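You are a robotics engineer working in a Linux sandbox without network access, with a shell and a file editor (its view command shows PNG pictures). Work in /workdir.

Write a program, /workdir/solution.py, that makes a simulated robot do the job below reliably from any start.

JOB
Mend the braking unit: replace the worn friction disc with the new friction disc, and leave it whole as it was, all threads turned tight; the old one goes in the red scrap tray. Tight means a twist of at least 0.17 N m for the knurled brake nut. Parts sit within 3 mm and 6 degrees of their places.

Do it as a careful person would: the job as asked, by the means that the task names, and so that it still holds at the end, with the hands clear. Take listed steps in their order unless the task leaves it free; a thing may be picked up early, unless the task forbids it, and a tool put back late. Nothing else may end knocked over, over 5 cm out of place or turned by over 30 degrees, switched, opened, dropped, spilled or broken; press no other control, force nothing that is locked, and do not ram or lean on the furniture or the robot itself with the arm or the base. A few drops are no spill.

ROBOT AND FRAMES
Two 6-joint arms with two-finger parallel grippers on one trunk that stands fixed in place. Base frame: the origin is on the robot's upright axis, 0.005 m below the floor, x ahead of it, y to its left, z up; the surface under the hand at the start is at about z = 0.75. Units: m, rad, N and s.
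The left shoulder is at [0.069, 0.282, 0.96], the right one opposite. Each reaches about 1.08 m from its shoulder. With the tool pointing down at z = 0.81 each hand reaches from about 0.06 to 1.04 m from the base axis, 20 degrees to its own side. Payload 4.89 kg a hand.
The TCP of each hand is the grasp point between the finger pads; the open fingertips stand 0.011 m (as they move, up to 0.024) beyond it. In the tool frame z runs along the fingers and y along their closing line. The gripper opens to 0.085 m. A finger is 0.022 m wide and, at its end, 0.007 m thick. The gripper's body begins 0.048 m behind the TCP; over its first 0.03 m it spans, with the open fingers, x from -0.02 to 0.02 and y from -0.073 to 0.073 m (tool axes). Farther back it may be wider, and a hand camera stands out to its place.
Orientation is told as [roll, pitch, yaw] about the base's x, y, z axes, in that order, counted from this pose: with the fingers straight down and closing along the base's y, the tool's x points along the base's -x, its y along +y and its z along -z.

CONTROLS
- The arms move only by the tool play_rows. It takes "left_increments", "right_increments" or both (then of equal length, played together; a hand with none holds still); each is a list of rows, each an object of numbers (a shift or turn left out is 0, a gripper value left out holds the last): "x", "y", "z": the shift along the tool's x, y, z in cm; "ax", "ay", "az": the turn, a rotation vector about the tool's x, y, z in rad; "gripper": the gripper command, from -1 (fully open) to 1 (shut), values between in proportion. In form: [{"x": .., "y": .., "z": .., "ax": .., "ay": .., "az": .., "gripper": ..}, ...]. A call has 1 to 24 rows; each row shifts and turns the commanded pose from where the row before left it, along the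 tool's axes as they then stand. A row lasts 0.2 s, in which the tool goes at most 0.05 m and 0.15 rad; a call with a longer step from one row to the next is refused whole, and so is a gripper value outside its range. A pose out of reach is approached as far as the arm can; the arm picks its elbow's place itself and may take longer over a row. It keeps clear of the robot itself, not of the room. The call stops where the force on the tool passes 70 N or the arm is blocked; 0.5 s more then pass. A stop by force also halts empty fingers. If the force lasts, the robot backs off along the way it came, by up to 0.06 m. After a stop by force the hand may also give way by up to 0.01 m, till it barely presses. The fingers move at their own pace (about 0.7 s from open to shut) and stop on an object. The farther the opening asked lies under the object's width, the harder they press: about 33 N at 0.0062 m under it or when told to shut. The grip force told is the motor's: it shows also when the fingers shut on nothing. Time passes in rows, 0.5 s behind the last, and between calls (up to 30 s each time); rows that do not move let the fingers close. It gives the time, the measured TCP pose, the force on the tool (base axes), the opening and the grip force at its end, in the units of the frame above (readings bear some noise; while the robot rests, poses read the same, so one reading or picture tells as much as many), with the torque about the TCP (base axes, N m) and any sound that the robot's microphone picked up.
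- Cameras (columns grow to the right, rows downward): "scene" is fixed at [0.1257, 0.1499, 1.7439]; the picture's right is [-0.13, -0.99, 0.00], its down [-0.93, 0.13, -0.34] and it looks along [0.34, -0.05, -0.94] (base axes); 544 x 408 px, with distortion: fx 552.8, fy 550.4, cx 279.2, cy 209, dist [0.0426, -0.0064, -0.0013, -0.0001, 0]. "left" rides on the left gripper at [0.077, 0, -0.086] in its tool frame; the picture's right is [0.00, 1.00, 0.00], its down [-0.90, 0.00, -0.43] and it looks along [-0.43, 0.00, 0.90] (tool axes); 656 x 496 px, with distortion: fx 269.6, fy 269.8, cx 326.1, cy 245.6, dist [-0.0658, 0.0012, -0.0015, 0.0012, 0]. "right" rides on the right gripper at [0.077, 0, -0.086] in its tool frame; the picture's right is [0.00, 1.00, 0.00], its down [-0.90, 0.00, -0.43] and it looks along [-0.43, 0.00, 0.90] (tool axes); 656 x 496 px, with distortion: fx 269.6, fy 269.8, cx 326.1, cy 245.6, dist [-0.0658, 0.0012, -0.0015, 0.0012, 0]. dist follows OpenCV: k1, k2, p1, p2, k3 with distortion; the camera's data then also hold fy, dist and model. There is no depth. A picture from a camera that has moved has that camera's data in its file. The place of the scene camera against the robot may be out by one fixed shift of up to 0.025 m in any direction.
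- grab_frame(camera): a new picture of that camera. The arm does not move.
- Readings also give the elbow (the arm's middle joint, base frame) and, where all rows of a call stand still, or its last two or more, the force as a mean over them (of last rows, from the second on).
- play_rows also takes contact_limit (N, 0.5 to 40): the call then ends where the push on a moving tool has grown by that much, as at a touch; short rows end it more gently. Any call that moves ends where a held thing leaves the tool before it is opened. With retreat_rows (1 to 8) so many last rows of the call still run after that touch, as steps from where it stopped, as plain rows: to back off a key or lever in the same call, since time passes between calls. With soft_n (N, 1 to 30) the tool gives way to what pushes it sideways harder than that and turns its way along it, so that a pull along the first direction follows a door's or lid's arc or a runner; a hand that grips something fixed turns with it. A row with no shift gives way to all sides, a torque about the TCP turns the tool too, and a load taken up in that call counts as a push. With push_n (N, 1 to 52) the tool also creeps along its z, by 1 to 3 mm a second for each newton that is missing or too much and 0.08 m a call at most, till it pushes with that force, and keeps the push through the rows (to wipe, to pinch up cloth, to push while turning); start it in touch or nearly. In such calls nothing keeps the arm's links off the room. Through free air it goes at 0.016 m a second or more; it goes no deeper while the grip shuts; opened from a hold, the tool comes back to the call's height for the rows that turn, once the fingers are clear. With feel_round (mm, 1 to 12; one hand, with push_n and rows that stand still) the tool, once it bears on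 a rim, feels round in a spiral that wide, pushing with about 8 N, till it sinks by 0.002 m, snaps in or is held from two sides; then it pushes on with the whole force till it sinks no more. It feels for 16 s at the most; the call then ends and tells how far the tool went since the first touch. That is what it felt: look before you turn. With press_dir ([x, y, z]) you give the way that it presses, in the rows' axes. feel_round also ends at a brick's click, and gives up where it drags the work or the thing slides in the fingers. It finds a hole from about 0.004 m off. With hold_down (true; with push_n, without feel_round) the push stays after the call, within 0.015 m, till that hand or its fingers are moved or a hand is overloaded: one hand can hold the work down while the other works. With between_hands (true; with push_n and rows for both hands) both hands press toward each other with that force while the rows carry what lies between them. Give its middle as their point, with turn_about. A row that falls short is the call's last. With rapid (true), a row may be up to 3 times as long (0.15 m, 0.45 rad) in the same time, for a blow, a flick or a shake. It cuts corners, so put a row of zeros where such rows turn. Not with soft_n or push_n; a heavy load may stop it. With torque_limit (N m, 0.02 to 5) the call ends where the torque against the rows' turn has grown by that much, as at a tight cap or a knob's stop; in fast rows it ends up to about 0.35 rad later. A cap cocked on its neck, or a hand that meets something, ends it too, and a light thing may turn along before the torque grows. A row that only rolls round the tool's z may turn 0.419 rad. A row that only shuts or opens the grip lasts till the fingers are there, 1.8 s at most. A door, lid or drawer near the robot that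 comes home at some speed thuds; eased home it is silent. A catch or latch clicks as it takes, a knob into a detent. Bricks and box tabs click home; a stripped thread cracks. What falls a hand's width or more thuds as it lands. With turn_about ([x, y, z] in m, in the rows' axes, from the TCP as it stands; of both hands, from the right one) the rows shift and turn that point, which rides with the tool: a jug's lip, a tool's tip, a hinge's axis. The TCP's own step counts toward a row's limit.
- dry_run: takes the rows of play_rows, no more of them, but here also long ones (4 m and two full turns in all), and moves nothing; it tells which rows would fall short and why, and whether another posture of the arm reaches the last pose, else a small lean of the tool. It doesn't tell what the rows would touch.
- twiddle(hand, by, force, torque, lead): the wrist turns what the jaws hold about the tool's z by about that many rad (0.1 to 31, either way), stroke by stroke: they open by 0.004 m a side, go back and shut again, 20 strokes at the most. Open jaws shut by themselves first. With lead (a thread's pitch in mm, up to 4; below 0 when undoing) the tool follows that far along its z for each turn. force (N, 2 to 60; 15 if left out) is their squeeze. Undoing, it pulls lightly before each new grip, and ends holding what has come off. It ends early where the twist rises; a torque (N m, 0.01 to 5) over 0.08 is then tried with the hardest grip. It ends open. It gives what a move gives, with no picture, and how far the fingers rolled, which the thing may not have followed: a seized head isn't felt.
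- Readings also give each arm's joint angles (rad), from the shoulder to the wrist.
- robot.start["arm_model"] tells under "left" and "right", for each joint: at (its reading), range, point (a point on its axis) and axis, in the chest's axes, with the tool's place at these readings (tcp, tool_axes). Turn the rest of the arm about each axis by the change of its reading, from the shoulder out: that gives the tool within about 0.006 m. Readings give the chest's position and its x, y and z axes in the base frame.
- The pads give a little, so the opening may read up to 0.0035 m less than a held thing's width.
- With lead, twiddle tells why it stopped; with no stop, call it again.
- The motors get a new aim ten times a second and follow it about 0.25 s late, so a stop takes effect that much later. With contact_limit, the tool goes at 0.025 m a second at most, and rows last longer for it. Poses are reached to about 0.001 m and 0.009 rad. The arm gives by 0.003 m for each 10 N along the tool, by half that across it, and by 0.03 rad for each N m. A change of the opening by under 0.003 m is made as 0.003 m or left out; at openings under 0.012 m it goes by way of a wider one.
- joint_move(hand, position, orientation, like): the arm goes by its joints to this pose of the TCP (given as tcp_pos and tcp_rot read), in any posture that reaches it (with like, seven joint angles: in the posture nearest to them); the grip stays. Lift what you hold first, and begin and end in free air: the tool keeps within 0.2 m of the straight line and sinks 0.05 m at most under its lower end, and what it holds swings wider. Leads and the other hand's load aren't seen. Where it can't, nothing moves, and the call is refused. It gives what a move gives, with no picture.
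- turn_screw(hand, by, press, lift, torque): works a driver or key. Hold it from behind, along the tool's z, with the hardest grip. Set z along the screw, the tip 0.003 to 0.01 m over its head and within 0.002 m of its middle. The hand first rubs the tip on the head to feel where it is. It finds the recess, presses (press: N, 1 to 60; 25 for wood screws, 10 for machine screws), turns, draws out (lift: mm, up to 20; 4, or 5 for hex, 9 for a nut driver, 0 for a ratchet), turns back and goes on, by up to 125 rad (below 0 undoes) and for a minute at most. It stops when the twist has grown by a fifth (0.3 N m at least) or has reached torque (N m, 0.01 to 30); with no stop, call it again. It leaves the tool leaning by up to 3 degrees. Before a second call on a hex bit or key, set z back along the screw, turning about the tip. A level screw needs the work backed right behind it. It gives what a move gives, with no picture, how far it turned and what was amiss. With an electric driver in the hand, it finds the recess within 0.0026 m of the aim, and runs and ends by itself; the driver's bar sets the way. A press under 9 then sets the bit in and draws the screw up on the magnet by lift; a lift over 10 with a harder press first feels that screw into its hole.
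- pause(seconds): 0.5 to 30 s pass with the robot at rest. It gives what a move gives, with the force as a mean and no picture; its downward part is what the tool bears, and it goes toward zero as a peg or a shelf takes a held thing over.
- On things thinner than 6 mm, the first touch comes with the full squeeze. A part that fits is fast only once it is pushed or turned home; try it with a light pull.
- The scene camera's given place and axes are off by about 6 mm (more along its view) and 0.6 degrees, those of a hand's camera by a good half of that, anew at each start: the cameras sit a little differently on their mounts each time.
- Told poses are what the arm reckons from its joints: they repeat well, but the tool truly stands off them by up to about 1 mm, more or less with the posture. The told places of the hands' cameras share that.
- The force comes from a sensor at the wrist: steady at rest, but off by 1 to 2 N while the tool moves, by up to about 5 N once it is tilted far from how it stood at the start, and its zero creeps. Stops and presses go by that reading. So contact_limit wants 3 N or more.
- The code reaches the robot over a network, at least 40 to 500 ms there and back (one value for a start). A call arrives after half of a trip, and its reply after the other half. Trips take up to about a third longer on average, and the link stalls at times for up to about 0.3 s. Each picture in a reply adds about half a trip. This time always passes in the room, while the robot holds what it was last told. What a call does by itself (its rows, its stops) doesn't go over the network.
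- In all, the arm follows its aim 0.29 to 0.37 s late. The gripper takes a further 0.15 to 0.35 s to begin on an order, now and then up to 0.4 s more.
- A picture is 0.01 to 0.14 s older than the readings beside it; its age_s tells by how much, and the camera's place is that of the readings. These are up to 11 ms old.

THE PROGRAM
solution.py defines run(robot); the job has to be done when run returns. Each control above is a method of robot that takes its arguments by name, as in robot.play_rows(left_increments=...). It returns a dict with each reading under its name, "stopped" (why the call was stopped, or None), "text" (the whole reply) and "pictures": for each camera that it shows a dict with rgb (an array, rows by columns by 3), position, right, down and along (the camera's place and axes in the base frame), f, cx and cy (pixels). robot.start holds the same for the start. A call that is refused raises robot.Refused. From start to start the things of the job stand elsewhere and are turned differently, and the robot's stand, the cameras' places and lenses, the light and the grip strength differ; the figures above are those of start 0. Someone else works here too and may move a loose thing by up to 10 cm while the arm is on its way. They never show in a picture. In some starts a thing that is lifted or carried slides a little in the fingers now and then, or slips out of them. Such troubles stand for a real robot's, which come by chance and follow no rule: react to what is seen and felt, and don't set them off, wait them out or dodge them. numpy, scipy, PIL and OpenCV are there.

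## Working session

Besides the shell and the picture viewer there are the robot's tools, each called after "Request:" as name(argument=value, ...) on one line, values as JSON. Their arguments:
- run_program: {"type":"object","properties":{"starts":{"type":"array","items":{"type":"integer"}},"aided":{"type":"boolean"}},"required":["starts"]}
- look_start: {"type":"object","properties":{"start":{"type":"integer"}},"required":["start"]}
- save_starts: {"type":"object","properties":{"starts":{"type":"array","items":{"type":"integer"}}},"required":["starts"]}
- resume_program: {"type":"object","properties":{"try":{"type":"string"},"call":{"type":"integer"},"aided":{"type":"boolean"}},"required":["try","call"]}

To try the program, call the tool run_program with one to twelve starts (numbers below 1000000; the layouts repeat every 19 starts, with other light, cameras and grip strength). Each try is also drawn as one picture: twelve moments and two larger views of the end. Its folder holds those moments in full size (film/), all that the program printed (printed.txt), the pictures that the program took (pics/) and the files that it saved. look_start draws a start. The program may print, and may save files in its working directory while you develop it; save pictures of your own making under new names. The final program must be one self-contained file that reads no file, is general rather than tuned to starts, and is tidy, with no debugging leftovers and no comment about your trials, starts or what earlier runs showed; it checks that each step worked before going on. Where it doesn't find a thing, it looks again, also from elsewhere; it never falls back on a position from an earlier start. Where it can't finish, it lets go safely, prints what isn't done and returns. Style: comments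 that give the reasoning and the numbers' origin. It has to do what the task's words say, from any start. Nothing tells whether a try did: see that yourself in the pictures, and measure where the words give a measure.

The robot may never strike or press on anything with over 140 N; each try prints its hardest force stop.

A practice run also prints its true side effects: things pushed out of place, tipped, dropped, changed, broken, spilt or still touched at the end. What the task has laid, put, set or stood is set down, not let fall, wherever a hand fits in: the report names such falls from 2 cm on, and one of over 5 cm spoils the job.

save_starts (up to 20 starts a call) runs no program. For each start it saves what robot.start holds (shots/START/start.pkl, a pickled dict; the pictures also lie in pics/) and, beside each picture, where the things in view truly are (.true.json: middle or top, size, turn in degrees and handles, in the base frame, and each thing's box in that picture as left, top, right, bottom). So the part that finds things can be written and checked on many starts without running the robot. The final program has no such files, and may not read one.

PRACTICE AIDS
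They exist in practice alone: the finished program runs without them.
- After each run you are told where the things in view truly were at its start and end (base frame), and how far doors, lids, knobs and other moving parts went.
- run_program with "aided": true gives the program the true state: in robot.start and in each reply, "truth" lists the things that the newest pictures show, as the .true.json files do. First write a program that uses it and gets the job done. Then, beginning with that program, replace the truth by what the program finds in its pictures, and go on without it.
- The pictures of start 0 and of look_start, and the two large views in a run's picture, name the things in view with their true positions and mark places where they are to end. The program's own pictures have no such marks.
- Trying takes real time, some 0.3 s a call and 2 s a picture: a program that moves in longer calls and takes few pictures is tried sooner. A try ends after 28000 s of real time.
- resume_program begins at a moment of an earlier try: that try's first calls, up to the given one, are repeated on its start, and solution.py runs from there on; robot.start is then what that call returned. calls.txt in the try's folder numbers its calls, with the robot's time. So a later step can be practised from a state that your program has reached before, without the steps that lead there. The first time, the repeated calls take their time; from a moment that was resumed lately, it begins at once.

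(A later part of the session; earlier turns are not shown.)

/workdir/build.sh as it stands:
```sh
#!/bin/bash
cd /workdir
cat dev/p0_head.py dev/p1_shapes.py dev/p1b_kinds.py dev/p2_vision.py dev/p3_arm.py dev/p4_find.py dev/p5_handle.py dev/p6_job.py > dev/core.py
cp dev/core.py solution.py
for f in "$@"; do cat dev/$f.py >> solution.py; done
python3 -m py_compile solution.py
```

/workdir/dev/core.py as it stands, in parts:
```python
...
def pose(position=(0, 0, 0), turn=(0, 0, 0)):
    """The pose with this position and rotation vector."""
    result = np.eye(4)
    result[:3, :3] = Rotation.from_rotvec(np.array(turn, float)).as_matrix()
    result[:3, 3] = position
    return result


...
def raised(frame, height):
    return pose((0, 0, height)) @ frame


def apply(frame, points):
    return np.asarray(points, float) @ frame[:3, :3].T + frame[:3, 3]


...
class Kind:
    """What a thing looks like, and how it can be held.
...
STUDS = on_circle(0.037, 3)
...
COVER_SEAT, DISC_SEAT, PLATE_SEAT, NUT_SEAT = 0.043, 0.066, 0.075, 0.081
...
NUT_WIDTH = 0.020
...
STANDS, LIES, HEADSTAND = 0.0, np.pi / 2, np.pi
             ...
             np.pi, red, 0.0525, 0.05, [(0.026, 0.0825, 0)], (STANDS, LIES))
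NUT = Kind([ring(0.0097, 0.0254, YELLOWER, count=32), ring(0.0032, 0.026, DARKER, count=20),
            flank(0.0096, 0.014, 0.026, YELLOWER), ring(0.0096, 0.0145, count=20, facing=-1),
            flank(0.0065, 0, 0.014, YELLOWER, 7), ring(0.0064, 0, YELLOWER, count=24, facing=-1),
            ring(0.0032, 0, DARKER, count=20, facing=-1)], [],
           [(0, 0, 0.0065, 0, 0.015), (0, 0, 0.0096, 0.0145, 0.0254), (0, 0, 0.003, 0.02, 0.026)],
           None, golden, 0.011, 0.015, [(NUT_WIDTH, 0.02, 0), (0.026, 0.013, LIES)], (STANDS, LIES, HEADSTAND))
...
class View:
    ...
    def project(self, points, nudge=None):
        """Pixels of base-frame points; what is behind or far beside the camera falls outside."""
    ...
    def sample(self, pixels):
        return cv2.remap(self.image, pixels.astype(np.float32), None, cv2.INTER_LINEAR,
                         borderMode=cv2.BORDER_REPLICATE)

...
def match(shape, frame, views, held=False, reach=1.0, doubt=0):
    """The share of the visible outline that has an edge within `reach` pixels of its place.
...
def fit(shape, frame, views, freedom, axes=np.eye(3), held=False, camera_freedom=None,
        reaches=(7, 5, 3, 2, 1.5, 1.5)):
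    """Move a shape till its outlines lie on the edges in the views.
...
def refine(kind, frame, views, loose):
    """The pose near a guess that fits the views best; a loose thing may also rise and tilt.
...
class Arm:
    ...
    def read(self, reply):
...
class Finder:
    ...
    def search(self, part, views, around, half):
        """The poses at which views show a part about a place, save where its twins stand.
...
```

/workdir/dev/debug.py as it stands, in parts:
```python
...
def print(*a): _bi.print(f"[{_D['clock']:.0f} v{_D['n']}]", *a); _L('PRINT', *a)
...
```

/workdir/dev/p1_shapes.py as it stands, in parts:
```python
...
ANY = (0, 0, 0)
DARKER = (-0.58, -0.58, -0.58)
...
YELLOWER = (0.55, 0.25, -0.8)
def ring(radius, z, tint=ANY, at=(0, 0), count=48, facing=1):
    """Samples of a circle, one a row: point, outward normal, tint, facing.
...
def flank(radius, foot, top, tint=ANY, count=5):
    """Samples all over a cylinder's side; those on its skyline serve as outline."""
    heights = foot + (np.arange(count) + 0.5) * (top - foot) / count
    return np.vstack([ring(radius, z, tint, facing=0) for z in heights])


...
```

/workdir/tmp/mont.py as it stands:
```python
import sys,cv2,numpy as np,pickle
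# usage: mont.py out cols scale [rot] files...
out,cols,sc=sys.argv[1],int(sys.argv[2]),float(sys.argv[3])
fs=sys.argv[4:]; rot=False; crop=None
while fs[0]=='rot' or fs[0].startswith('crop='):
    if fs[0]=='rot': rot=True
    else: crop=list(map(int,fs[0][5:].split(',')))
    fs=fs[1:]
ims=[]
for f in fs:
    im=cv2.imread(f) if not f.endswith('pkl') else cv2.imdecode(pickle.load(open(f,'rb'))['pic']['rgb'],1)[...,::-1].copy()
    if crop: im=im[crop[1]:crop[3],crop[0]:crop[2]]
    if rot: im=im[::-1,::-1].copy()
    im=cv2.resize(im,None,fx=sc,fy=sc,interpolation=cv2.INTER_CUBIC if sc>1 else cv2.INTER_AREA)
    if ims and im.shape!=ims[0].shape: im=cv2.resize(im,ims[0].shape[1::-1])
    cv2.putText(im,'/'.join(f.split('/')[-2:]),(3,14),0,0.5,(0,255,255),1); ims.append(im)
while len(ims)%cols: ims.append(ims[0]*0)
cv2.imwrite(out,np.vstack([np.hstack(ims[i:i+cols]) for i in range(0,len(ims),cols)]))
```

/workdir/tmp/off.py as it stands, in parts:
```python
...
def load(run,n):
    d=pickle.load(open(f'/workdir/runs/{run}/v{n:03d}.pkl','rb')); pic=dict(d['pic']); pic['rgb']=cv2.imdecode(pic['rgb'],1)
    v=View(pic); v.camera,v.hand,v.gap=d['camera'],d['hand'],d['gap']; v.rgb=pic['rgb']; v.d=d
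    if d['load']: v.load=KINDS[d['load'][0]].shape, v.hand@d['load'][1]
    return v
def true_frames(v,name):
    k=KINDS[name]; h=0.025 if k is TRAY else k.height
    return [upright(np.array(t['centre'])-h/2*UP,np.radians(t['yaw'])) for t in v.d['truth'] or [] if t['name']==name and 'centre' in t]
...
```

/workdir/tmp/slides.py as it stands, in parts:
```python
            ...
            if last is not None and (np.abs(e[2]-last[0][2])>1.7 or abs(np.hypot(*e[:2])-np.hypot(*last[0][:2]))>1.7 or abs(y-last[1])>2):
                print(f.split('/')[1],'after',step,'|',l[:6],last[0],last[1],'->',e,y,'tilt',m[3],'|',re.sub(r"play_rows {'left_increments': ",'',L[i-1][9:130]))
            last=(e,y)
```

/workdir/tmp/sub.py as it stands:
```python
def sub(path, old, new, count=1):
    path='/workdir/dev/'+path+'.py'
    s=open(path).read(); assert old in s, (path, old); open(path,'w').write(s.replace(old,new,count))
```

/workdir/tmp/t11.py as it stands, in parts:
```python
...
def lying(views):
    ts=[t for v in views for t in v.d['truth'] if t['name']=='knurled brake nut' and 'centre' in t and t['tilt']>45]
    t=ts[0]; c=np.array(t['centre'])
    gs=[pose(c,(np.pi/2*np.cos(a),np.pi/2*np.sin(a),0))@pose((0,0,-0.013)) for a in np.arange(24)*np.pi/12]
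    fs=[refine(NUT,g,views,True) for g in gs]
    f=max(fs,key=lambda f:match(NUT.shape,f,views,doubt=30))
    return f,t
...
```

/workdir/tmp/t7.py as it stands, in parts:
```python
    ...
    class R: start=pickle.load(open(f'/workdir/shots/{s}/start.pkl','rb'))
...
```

View /workdir/tmp/m.png

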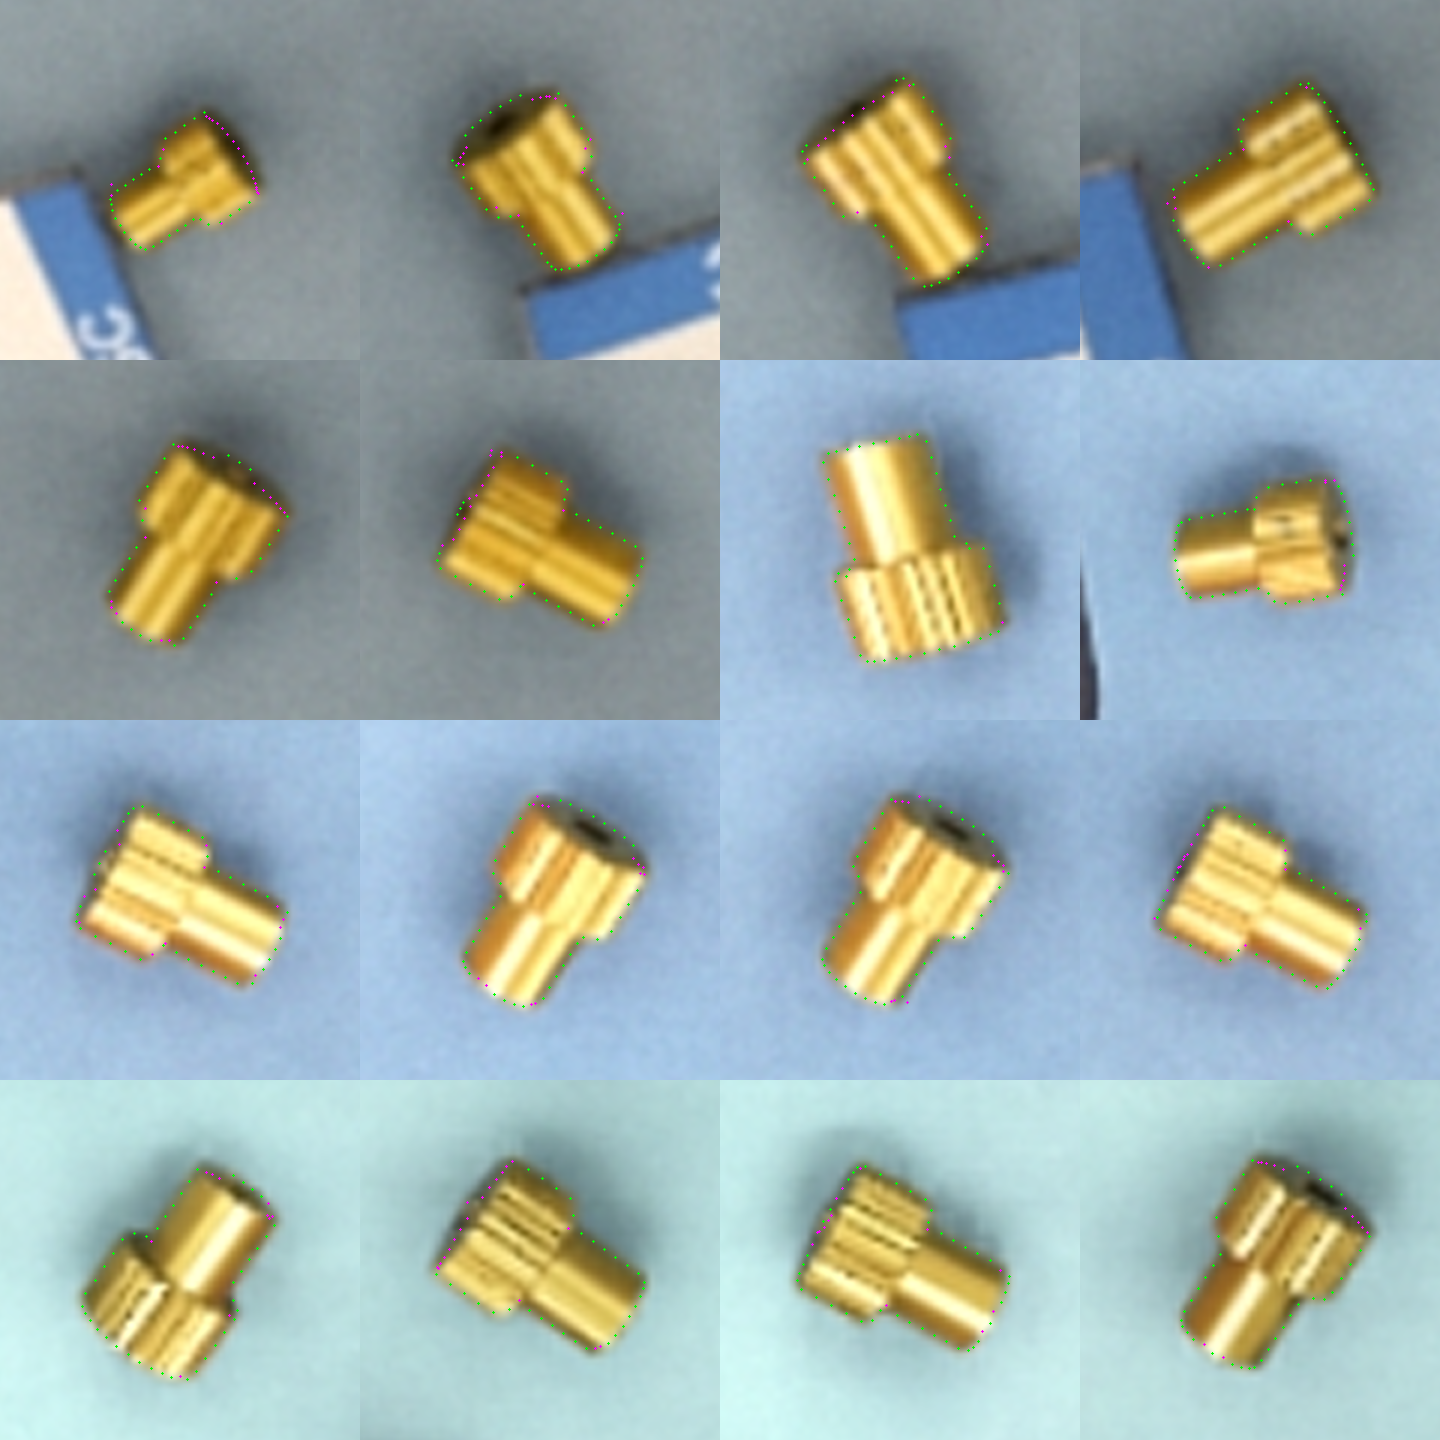

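```bash
cd /workdir && cat > tmp/t12.py <<'EOF'
__name__='x'
exec(open('/workdir/tmp/t11.py').read())
import re
L=[]
for run,a,b in sets:
    views=[load(run,a),load(run,b)]; f,t=lying(views); L.append((views,f,np.array(t['centre'])))
S=[]
for run in sorted(glob.glob('/workdir/runs/014_*')):
    lines=open(run+'/log.txt').read().split('\n'); vs=[]
    for l in lines:
        m=re.search(r'view v(\d+)',l)
        if m: vs.append(int(m[1]))
        if 'inspect nut' in l and 'truetilt 0' in l:
            views=[load(run.split('/')[-1],n) for n in vs[-2:]]
            p=np.array(list(map(float,re.search(r'True \[([^\]]*)\]',l)[1].split())))
            f=min(true_frames(views[0],'knurled brake nut'),key=lambda f:np.linalg.norm(f[:3,3]-p))
            S.append((views,f,apply(f,(0,0,0.013))))
print(len(S))
def nutkind(top=YELLOWER,zt=0.0254,z0=0,rs=0.0065,foot=YELLOWER):
    return Kind([ring(0.0097, zt, top, count=32), ring(0.0032, 0.026, DARKER, count=20),
            flank(0.0096, 0.014, 0.026, YELLOWER), ring(0.0096, 0.0145, count=20, facing=-1),
            flank(rs, 0, 0.014, YELLOWER, 7), ring(rs-0.0001, z0, foot, count=24, facing=-1),
            ring(0.0032, z0, DARKER, count=20, facing=-1)], [],
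           [(0, 0, rs, z0, 0.015), (0, 0, 0.0096, 0.0145, zt), (0, 0, 0.003, 0.02, 0.026)],
           None, golden, 0.011, 0.015, [(NUT_WIDTH, 0.02, 0), (0.026, 0.013, LIES)], (STANDS, LIES, HEADSTAND))
for name,k in dict(base=nutkind(),any=nutkind(ANY),anyany=nutkind(ANY,foot=ANY),z0=nutkind(z0=0.0004),anyz0=nutkind(ANY,z0=0.0004),anyz0rs=nutkind(ANY,z0=0.0004,rs=0.0062),z0rs=nutkind(z0=0.0004,rs=0.0062)).items():
    for nm,data in (('lying',L),('standing',S)):
        qs=[];es=[]
        for views,f,c in data:
            g=refine(k,f,views,True); qs+=[match(k.shape,g,[v]) for v in views]; es.append(apply(g,(0,0,0.013))-c)
        print(name,nm,np.round(np.percentile(qs,[0,10,50]),2),np.round(np.mean(es,0)*1000,2),np.round(np.std(es,0)*1000,2))
EOF
python3 tmp/t12.py
```

```text
28
base lying [0.57 0.61 0.75] [0.32 0.48 0.67] [0.42 0.49 0.52]
base standing [0.68 0.76 0.88] [0.19 0.03 0.33] [0.54 0.53 0.53]
any lying [0.68 0.75 0.84] [0.01 0.51 0.95] [0.42 0.5  0.38]
any standing [0.8  0.85 0.92] [0.33 0.12 0.13] [0.58 0.48 0.45]
anyany lying [0.71 0.74 0.83] [0.06 0.53 0.86] [0.39 0.47 0.37]
anyany standing [0.81 0.87 0.93] [ 0.31  0.14 -0.02] [0.59 0.48 0.46]
z0 lying [0.62 0.63 0.75] [0.42 0.47 0.8 ] [0.44 0.46 0.55]
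z0 standing [0.67 0.75 0.89] [0.19 0.03 0.27] [0.54 0.53 0.51]
anyz0 lying [0.7  0.72 0.82] [0.09 0.48 0.92] [0.35 0.45 0.36]
anyz0 standing [0.82 0.84 0.92] [0.33 0.13 0.11] [0.59 0.48 0.45]
anyz0rs lying [0.71 0.73 0.84] [0.1 0.5 1.1] [0.36 0.45 0.48]
anyz0rs standing [0.8  0.87 0.91] [0.32 0.14 0.03] [0.59 0.48 0.44]
z0rs lying [0.59 0.62 0.77] [0.46 0.53 1.  ] [0.46 0.48 0.57]
z0rs standing [0.61 0.76 0.91] [0.19 0.04 0.16] [0.54 0.53 0.47]
```

```bash
cd /workdir && cat > tmp/e.py <<'EOF'
exec(open('/workdir/tmp/sub.py').read())
sub('p1b_kinds','ring(0.0097, 0.0254, YELLOWER, count=32)','ring(0.0097, 0.0254, count=32)')
sub('p1b_kinds','ring(0.0064, 0, YELLOWER, count=24, facing=-1)','ring(0.0064, 0, count=24, facing=-1)')
EOF
python3 tmp/e.py && ./build.sh debug && cat tmp/t7.py | head -20; cat > tmp/t13.py <<'EOF'
exec(open('/workdir/tmp/off.py').read())
import re
from multiprocessing import Pool
def one(run):
    out=[]
    lines=open(run+'/log.txt').read().split('\n')
    for l in lines:
        m=re.search(r"view v(\d+).*locate_unit",l)
        if not m: continue
        v=load(run.split('/')[-1],int(m[1]))
        if 'the cover' in v.d['fitted'] or 'the pressure plate' not in v.d['fitted'] or 'find_nuts' in l: continue
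        ts=true_frames(v,'knurled brake nut')
        for stud in STUDS:
            seat=v.d['unit']@pose((*stud,NUT_SEAT))
            there=any(np.linalg.norm(t[:3,3]-seat[:3,3])<0.008 for t in ts)
            frames = [raised(seat, rise) for rise in np.arange(-0.001, 0.009, 0.0005)]
            frame = max(frames, key=lambda frame: match(NUT.shape, frame, [v], reach=1.5))
            frame = fit(NUT.shape, frame, [v], [0, 0, 0.002, 0, 0, 0], reaches=(2, 1.5))[0]
            inside = apply(frame, ring(0.7 * NUT.radius, NUT.middle[2], count=24)[:, :3])
            out.append((there,match(NUT.shape, frame, [v], reach=2.0),(frame[2,3]-seat[2,3])*1000,NUT.colour(v.sample(v.project(inside)[None])).mean()))
    return out
with Pool(8) as p: R=np.array(sum(p.map(one,sorted(glob.glob('/workdir/runs/014_*'))),[]))
for t in (0,1): print(t,(R[:,0]==t).sum(),np.percentile(R[R[:,0]==t][:,1:],[0,2,50,98,100],axis=0).T)
EOF
nproc; OMP_NUM_THREADS=1 python3 tmp/t13.py
```

```text
exec(open('/workdir/tmp/off.py').read())
import json,time
def mk(s):
    class R: start=pickle.load(open(f'/workdir/shots/{s}/start.pkl','rb'))
    T={}
    for ss in (s%19+19,s%19,s):
      for f in glob.glob(f'/workdir/shots/{ss}/pics/*.true.json'):
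        for t in json.load(open(f))['things']:
            if 'centre' in t: T[t['name']]=t
    j=Job(R); u=T['braking unit']; j.table=u['foot_top_z'][0]; j.unit=upright((*u['centre'][:2],j.table),np.radians(u['yaw']))
    for p in j.fitted: p.frame=j.seat(p)
    return j,T
if __name__=='__main__':
  for s in range(19):
    j,T=mk(s); out=[]
    def P(p,lift,goal=None):
        t=time.time()
        try:
            g,w=j.plan_grasp(p,lift,goal); h=p.frame@g
            out.append(f"{p.name[4:9]} lean{np.degrees(tilt_of(g)):.0f} w{w} tip{(apply(g,hand_balls(w)[:70,:3])[:,2].min())*1e3:.1f} q6{j.arm.posture(h).wrist:.1f} room{j.clearance(h,w+OPENING,p)*1e3:.0f} {time.time()-t:.1f}s")
2
0 161 [[ 0.0549  0.0674  0.186   0.404   0.5294]
 [-3.1731 -1.8635  4.2767  9.0187  9.6622]
 [ 0.      0.      0.      0.3423  0.3642]]
1 163 [[ 0.825   0.8307  0.9011  0.9564  0.9778]
 [-1.5565 -1.2031 -0.2963  1.1179  6.1899]
 [ 0.7501  0.7983  1.      1.      1.    ]]
```

```bash
cd /workdir && awk -F'[][]' '$2>=838 && $2<=900' runs/014_start0/log.txt | sed -e "s/play_rows {'left_increments': /rows{/" -e 's/   \. //' | cut -c1-210; python3 tmp/mont.py tmp/m.png 3 2 crop=216,200,436,420 runs/014_start0/v069.pkl runs/014_start0/v070.pkl runs/014_start0/v071.pkl
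```

```text
[839] rows{8} [0.3543, 0.0085, 0.8961] [-0.002, 0.0, -0.689] F [1.0, -0.2, 0.2] Tz -0.01 gap 0.0337 0.1 q6 -0.009 
[841] rows{6} [0.3544, 0.0081, 0.8122] [-0.002, 0.0, -0.691] F [0.6, -0.5, 0.9] Tz -0.01 gap 0.0337 0.0 q6 -0.009 
[841]   view v069 ['fetch', 'pick']
[843] rows{6, 'contact_limit': 8} [0.3544, 0.0083, 0.7834] [-0.002, 0.002, -0.691] F [0.1, -0.8, 0.4] Tz -0.01 gap 0.0337 0.0 q6 -0.009 
[845] rows{1} [0.3542, 0.0072, 0.7834] [-0.002, 0.002, -0.691] F [0.6, -0.2, 0.2] Tz -0.03 gap 0.0193 32.9 q6 -0.007 
[846] rows{4, 'contact_limit': 20} [0.3542, 0.0078, 0.7951] [-0.002, 0.002, -0.691] F [1.1, 0.2, -1.4] Tz -0.01 gap 0.0193 32.3 q6 -0.009 
[846] held ERR [ 0.2  0.8 -0.5] yaw 0.0 truetilt 1
[848] rows{5} [0.3537, 0.0078, 0.9058] [-0.002, 0.002, -0.691] F [0.8, -0.2, -0.5] Tz -0.01 gap 0.0193 33.0 q6 -0.009 
[848] held ERR [-0.3  0.8 13.2] yaw 0.0 truetilt 1
[850] rows{8} [0.4565, 0.1037, 0.9057] [0.005, 0.0, -0.413] F [-0.3, 0.5, -0.7] Tz -0.02 gap 0.0193 32.7 q6 -0.005 
[850] held ERR [-0.4  0.8 13.1] yaw -0.0 truetilt 1
[852] rows{7} [0.4565, 0.1037, 0.9058] [-0.001, 0.0, 2.392] F [0.7, 0.3, -0.2] Tz -0.02 gap 0.0193 32.7 q6 2.8 
[852] held ERR [-0.5 -0.3 13.2] yaw -0.0 truetilt 1
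[854] rows{5} [0.4568, 0.1037, 0.8836] [-0.001, 0.002, 2.391] F [-1.6, 0.7, 12.7] Tz -0.01 gap 0.0193 32.9 q6 2.798 
[854] held ERR [-0.2  0.7 13. ] yaw -0.0 truetilt 0
[854]   view v070 ['start_thread', 'lower_on']
[854] grip nut 3 slid True [ 0.      0.     -0.0336] y-0.0 t0.0 q [0.16] ERR [-0.4  0.7 13.4] yaw 0.0 truetilt 0
[854] PRINT fit and tighten nut 3: nut 3 has slid in the fingers
[856] rows{5, 'contact_limit': 15} [0.4567, 0.1038, 0.8838] [-0.002, 0.003, 2.391] F [1.7, -1.6, 0.4] Tz 0.01 gap 0.0193 32.7 q6 2.798 ["stopped in row 3 (left hand): the force on the tool changed by as much as
[856] held ERR [-0.2  0.8 13.2] yaw -0.0 truetilt 0
[857] rows{1} [0.4566, 0.1038, 0.8838] [-0.002, 0.003, 2.391] F [0.3, -1.0, -0.1] Tz 0.0 gap 0.0317 0.0 q6 2.798 
[860] rows{6, 'contact_limit': 15} [0.4561, 0.1037, 0.9152] [-0.002, 0.003, 2.391] F [0.4, -0.3, -0.8] Tz -0.02 gap 0.0317 0.0 q6 2.798 
[861] rows{1} [0.4561, 0.1037, 0.9151] [-0.002, 0.003, 2.391] F [0.6, -0.3, -0.6] Tz -0.02 gap 0.0704 0.0 q6 2.798 
[867] rows{24} [0.4527, 0.1401, 0.9152] [0.0, -0.003, -0.293] F [0.4, -0.7, -0.1] Tz -0.02 gap 0.0704 0.1 q6 0.044 
[868] rows{3} [0.4528, 0.141, 0.9149] [0.0, -0.004, -0.328] F [0.5, -1.3, 0.3] Tz -0.02 gap 0.0704 0.1 q6 0.007 
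[868]   view v071 ['install_nut', 'locate_unit']
[868] unit True [0.4537 0.1404 0.75  ] y-54.7 t0.0 q [0.89] ERR [-0.3  0.4 -0. ] yaw 0.3 truetilt 0
[868] rise nut 3 6.1 [0.83]
[872] rows{8} [0.4532, 0.1408, 0.915] [0.0, 0.0, -3.14] F [0.7, -0.2, -0.3] Tz -0.03 gap 0.0317 0.0 q6 -2.805 
[873] rows{3} [0.4563, 0.1033, 0.915] [-0.004, 0.0, 3.072] F [0.7, 0.5, 0.1] Tz -0.02 gap 0.0317 0.0 q6 -2.803 
[874] rows{4} [0.4566, 0.1032, 0.8895] [-0.002, 0.0, 3.072] F [0.3, -0.1, 0.0] Tz -0.02 gap 0.0317 0.0 q6 -2.803 
[876] rows{5, 'contact_limit': 8} [0.4563, 0.1034, 0.8696] [-0.002, 0.0, 3.072] F [0.8, -1.0, 0.2] Tz -0.01 gap 0.0317 0.0 q6 -2.803 
[878] rows{1} [0.4564, 0.1039, 0.8696] [-0.004, 0.0, 3.072] F [0.6, 2.0, 0.6] Tz -0.02 gap 0.0196 32.5 q6 -2.803 
[881] rows{14, 'rapid': True} [0.4574, 0.1032, 0.8705] [0.0, -0.006, 2.386] F [4.0, -0.4, -0.4] Tz -0.17 gap 0.0193 32.8 q6 2.793 
[883] rows{4, 'contact_limit': 6} [0.4569, 0.1032, 0.8762] [0.001, -0.007, 2.387] F [0.3, 0.5, -0.5] Tz -0.03 gap 0.0193 33.0 q6 2.794 
[885] rows{5} [0.4569, 0.1032, 0.9047] [0.001, -0.007, 2.387] F [-0.2, -0.2, -0.5] Tz -0.03 gap 0.0193 32.7 q6 2.794 
[885] held ERR [-0.2  0.3 -0.1] yaw -0.0 truetilt 0
[886] rows{1} [0.4569, 0.1032, 0.9046] [0.001, -0.007, 2.387] F [-0.3, -0.2, -0.6] Tz -0.03 gap 0.0193 32.8 q6 2.794 
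[886] held ERR [-0.2  0.3  0.8] yaw -0.0 truetilt 0
[887] rows{5} [0.4575, 0.1031, 0.8773] [-0.003, 0.0, 2.388] F [0.7, -0.5, 0.4] Tz -0.01 gap 0.0193 32.5 q6 2.796 
[887] held ERR [0.5 0.1 0.5] yaw 0.0 truetilt 0
[887]   view v072 ['start_thread', 'lower_on']
[887] grip nut 3 slid False [-0.0007 -0.0001 -0.0328] y-0.0 t0.0 q [0.76] ERR [ 0.9 -0.   0.9] yaw -0.0 truetilt 0
[887] unit True [0.4537 0.1403 0.75  ] y-54.7 t0.0 q [0.85] ERR [-0.3  0.3 -0. ] yaw 0.3 truetilt 0
[889] rows{3} [0.4563, 0.1046, 0.8767] [0.004, 0.003, 2.38] F [0.3, -0.4, -0.6] Tz -0.03 gap 0.0193 33.0 q6 2.784 
[889] held ERR [ 0.8  0.1 -0.1] yaw 0.0 truetilt 1
[891] rows{8, 'contact_limit': 5} [0.4566, 0.1039, 0.8712] [0.002, 0.003, 2.38] F [-0.1, -0.3, 0.4] Tz -0.04 gap 0.0196 33.0 q6 2.784 ["stopped in row 6 (left hand): the force on the tool changed by as much as 
[891] held ERR [0.2 0.4 1.4] yaw -0.0 truetilt 0
[892] rows{1} [0.4566, 0.1039, 0.8712] [0.002, 0.005, 2.38] F [2.0, -0.8, 2.4] Tz -0.06 gap 0.0196 32.9 q6 2.784 
[892] held ERR [0.2 0.4 1.4] yaw -0.0 truetilt 0
[896] rows{14, 'rapid': True, 'torque_limit': 0.12} [0.4564, 0.1037, 0.8702] [0.004, 0.001, 3.067] F [2.7, 0.2, 1.5] Tz 0.0 gap 0.0193 32.7 q6 -2.812 
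[896] held ERR [0.1 0.7 1.4] yaw 0.0 truetilt 0
[897] rows{1} [0.4564, 0.1037, 0.8702] [0.004, 0.001, 3.065] F [3.2, -0.3, -0.5] Tz 0.0 gap 0.0193 33.1 q6 -2.813 
[897] held ERR [0.1 0.7 1.4] yaw 0.0 truetilt 0
[898] rows{4, 'contact_limit': 5} [0.4564, 0.1037, 0.8702] [0.004, 0.001, 3.065] F [0.6, 0.5, -0.4] Tz -0.02 gap 0.0193 32.6 q6 -2.813 ["stopped in row 3 (left hand): the force on the tool changed by as much as
[898] held ERR [0.1 0.7 1.4] yaw 0.0 truetilt 0
[899] rows{1} [0.4564, 0.1037, 0.8702] [0.004, 0.0, 3.065] F [0.0, 0.3, -0.1] Tz -0.03 gap 0.0193 32.2 q6 -2.813 
```

View /workdir/tmp/m.png

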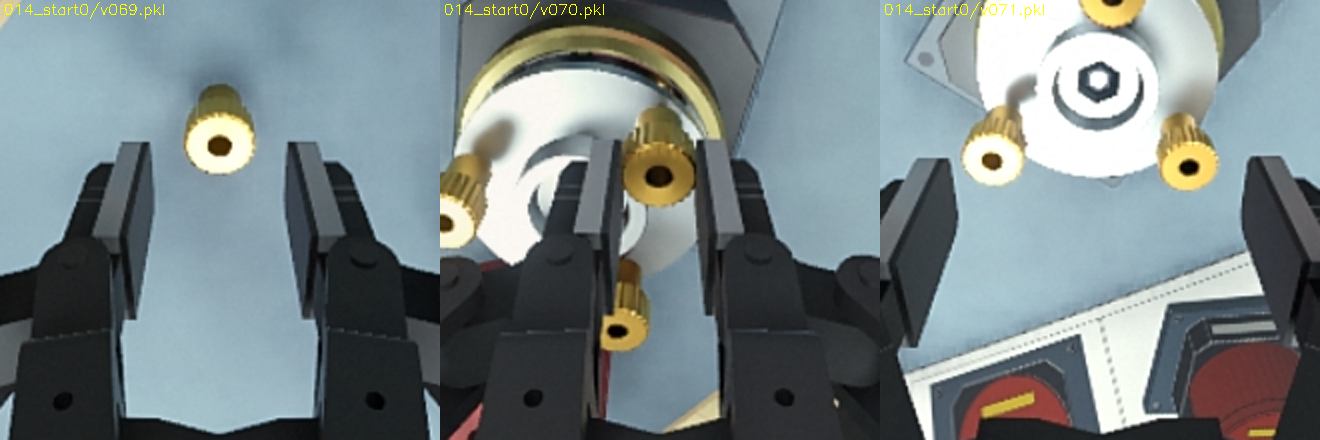

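```bash
cd /workdir && fs=""; for r in runs/014_start*; do n=$(grep "look_over_table" $r/log.txt | head -5 | tail -1 | grep -o 'v[0-9][0-9][0-9]'); [ -n "$n" ] && fs="$fs $r/$n.pkl"; done; python3 tmp/mont.py tmp/m.png 3 0.8 rot $fs
```

```text
(no output)
```

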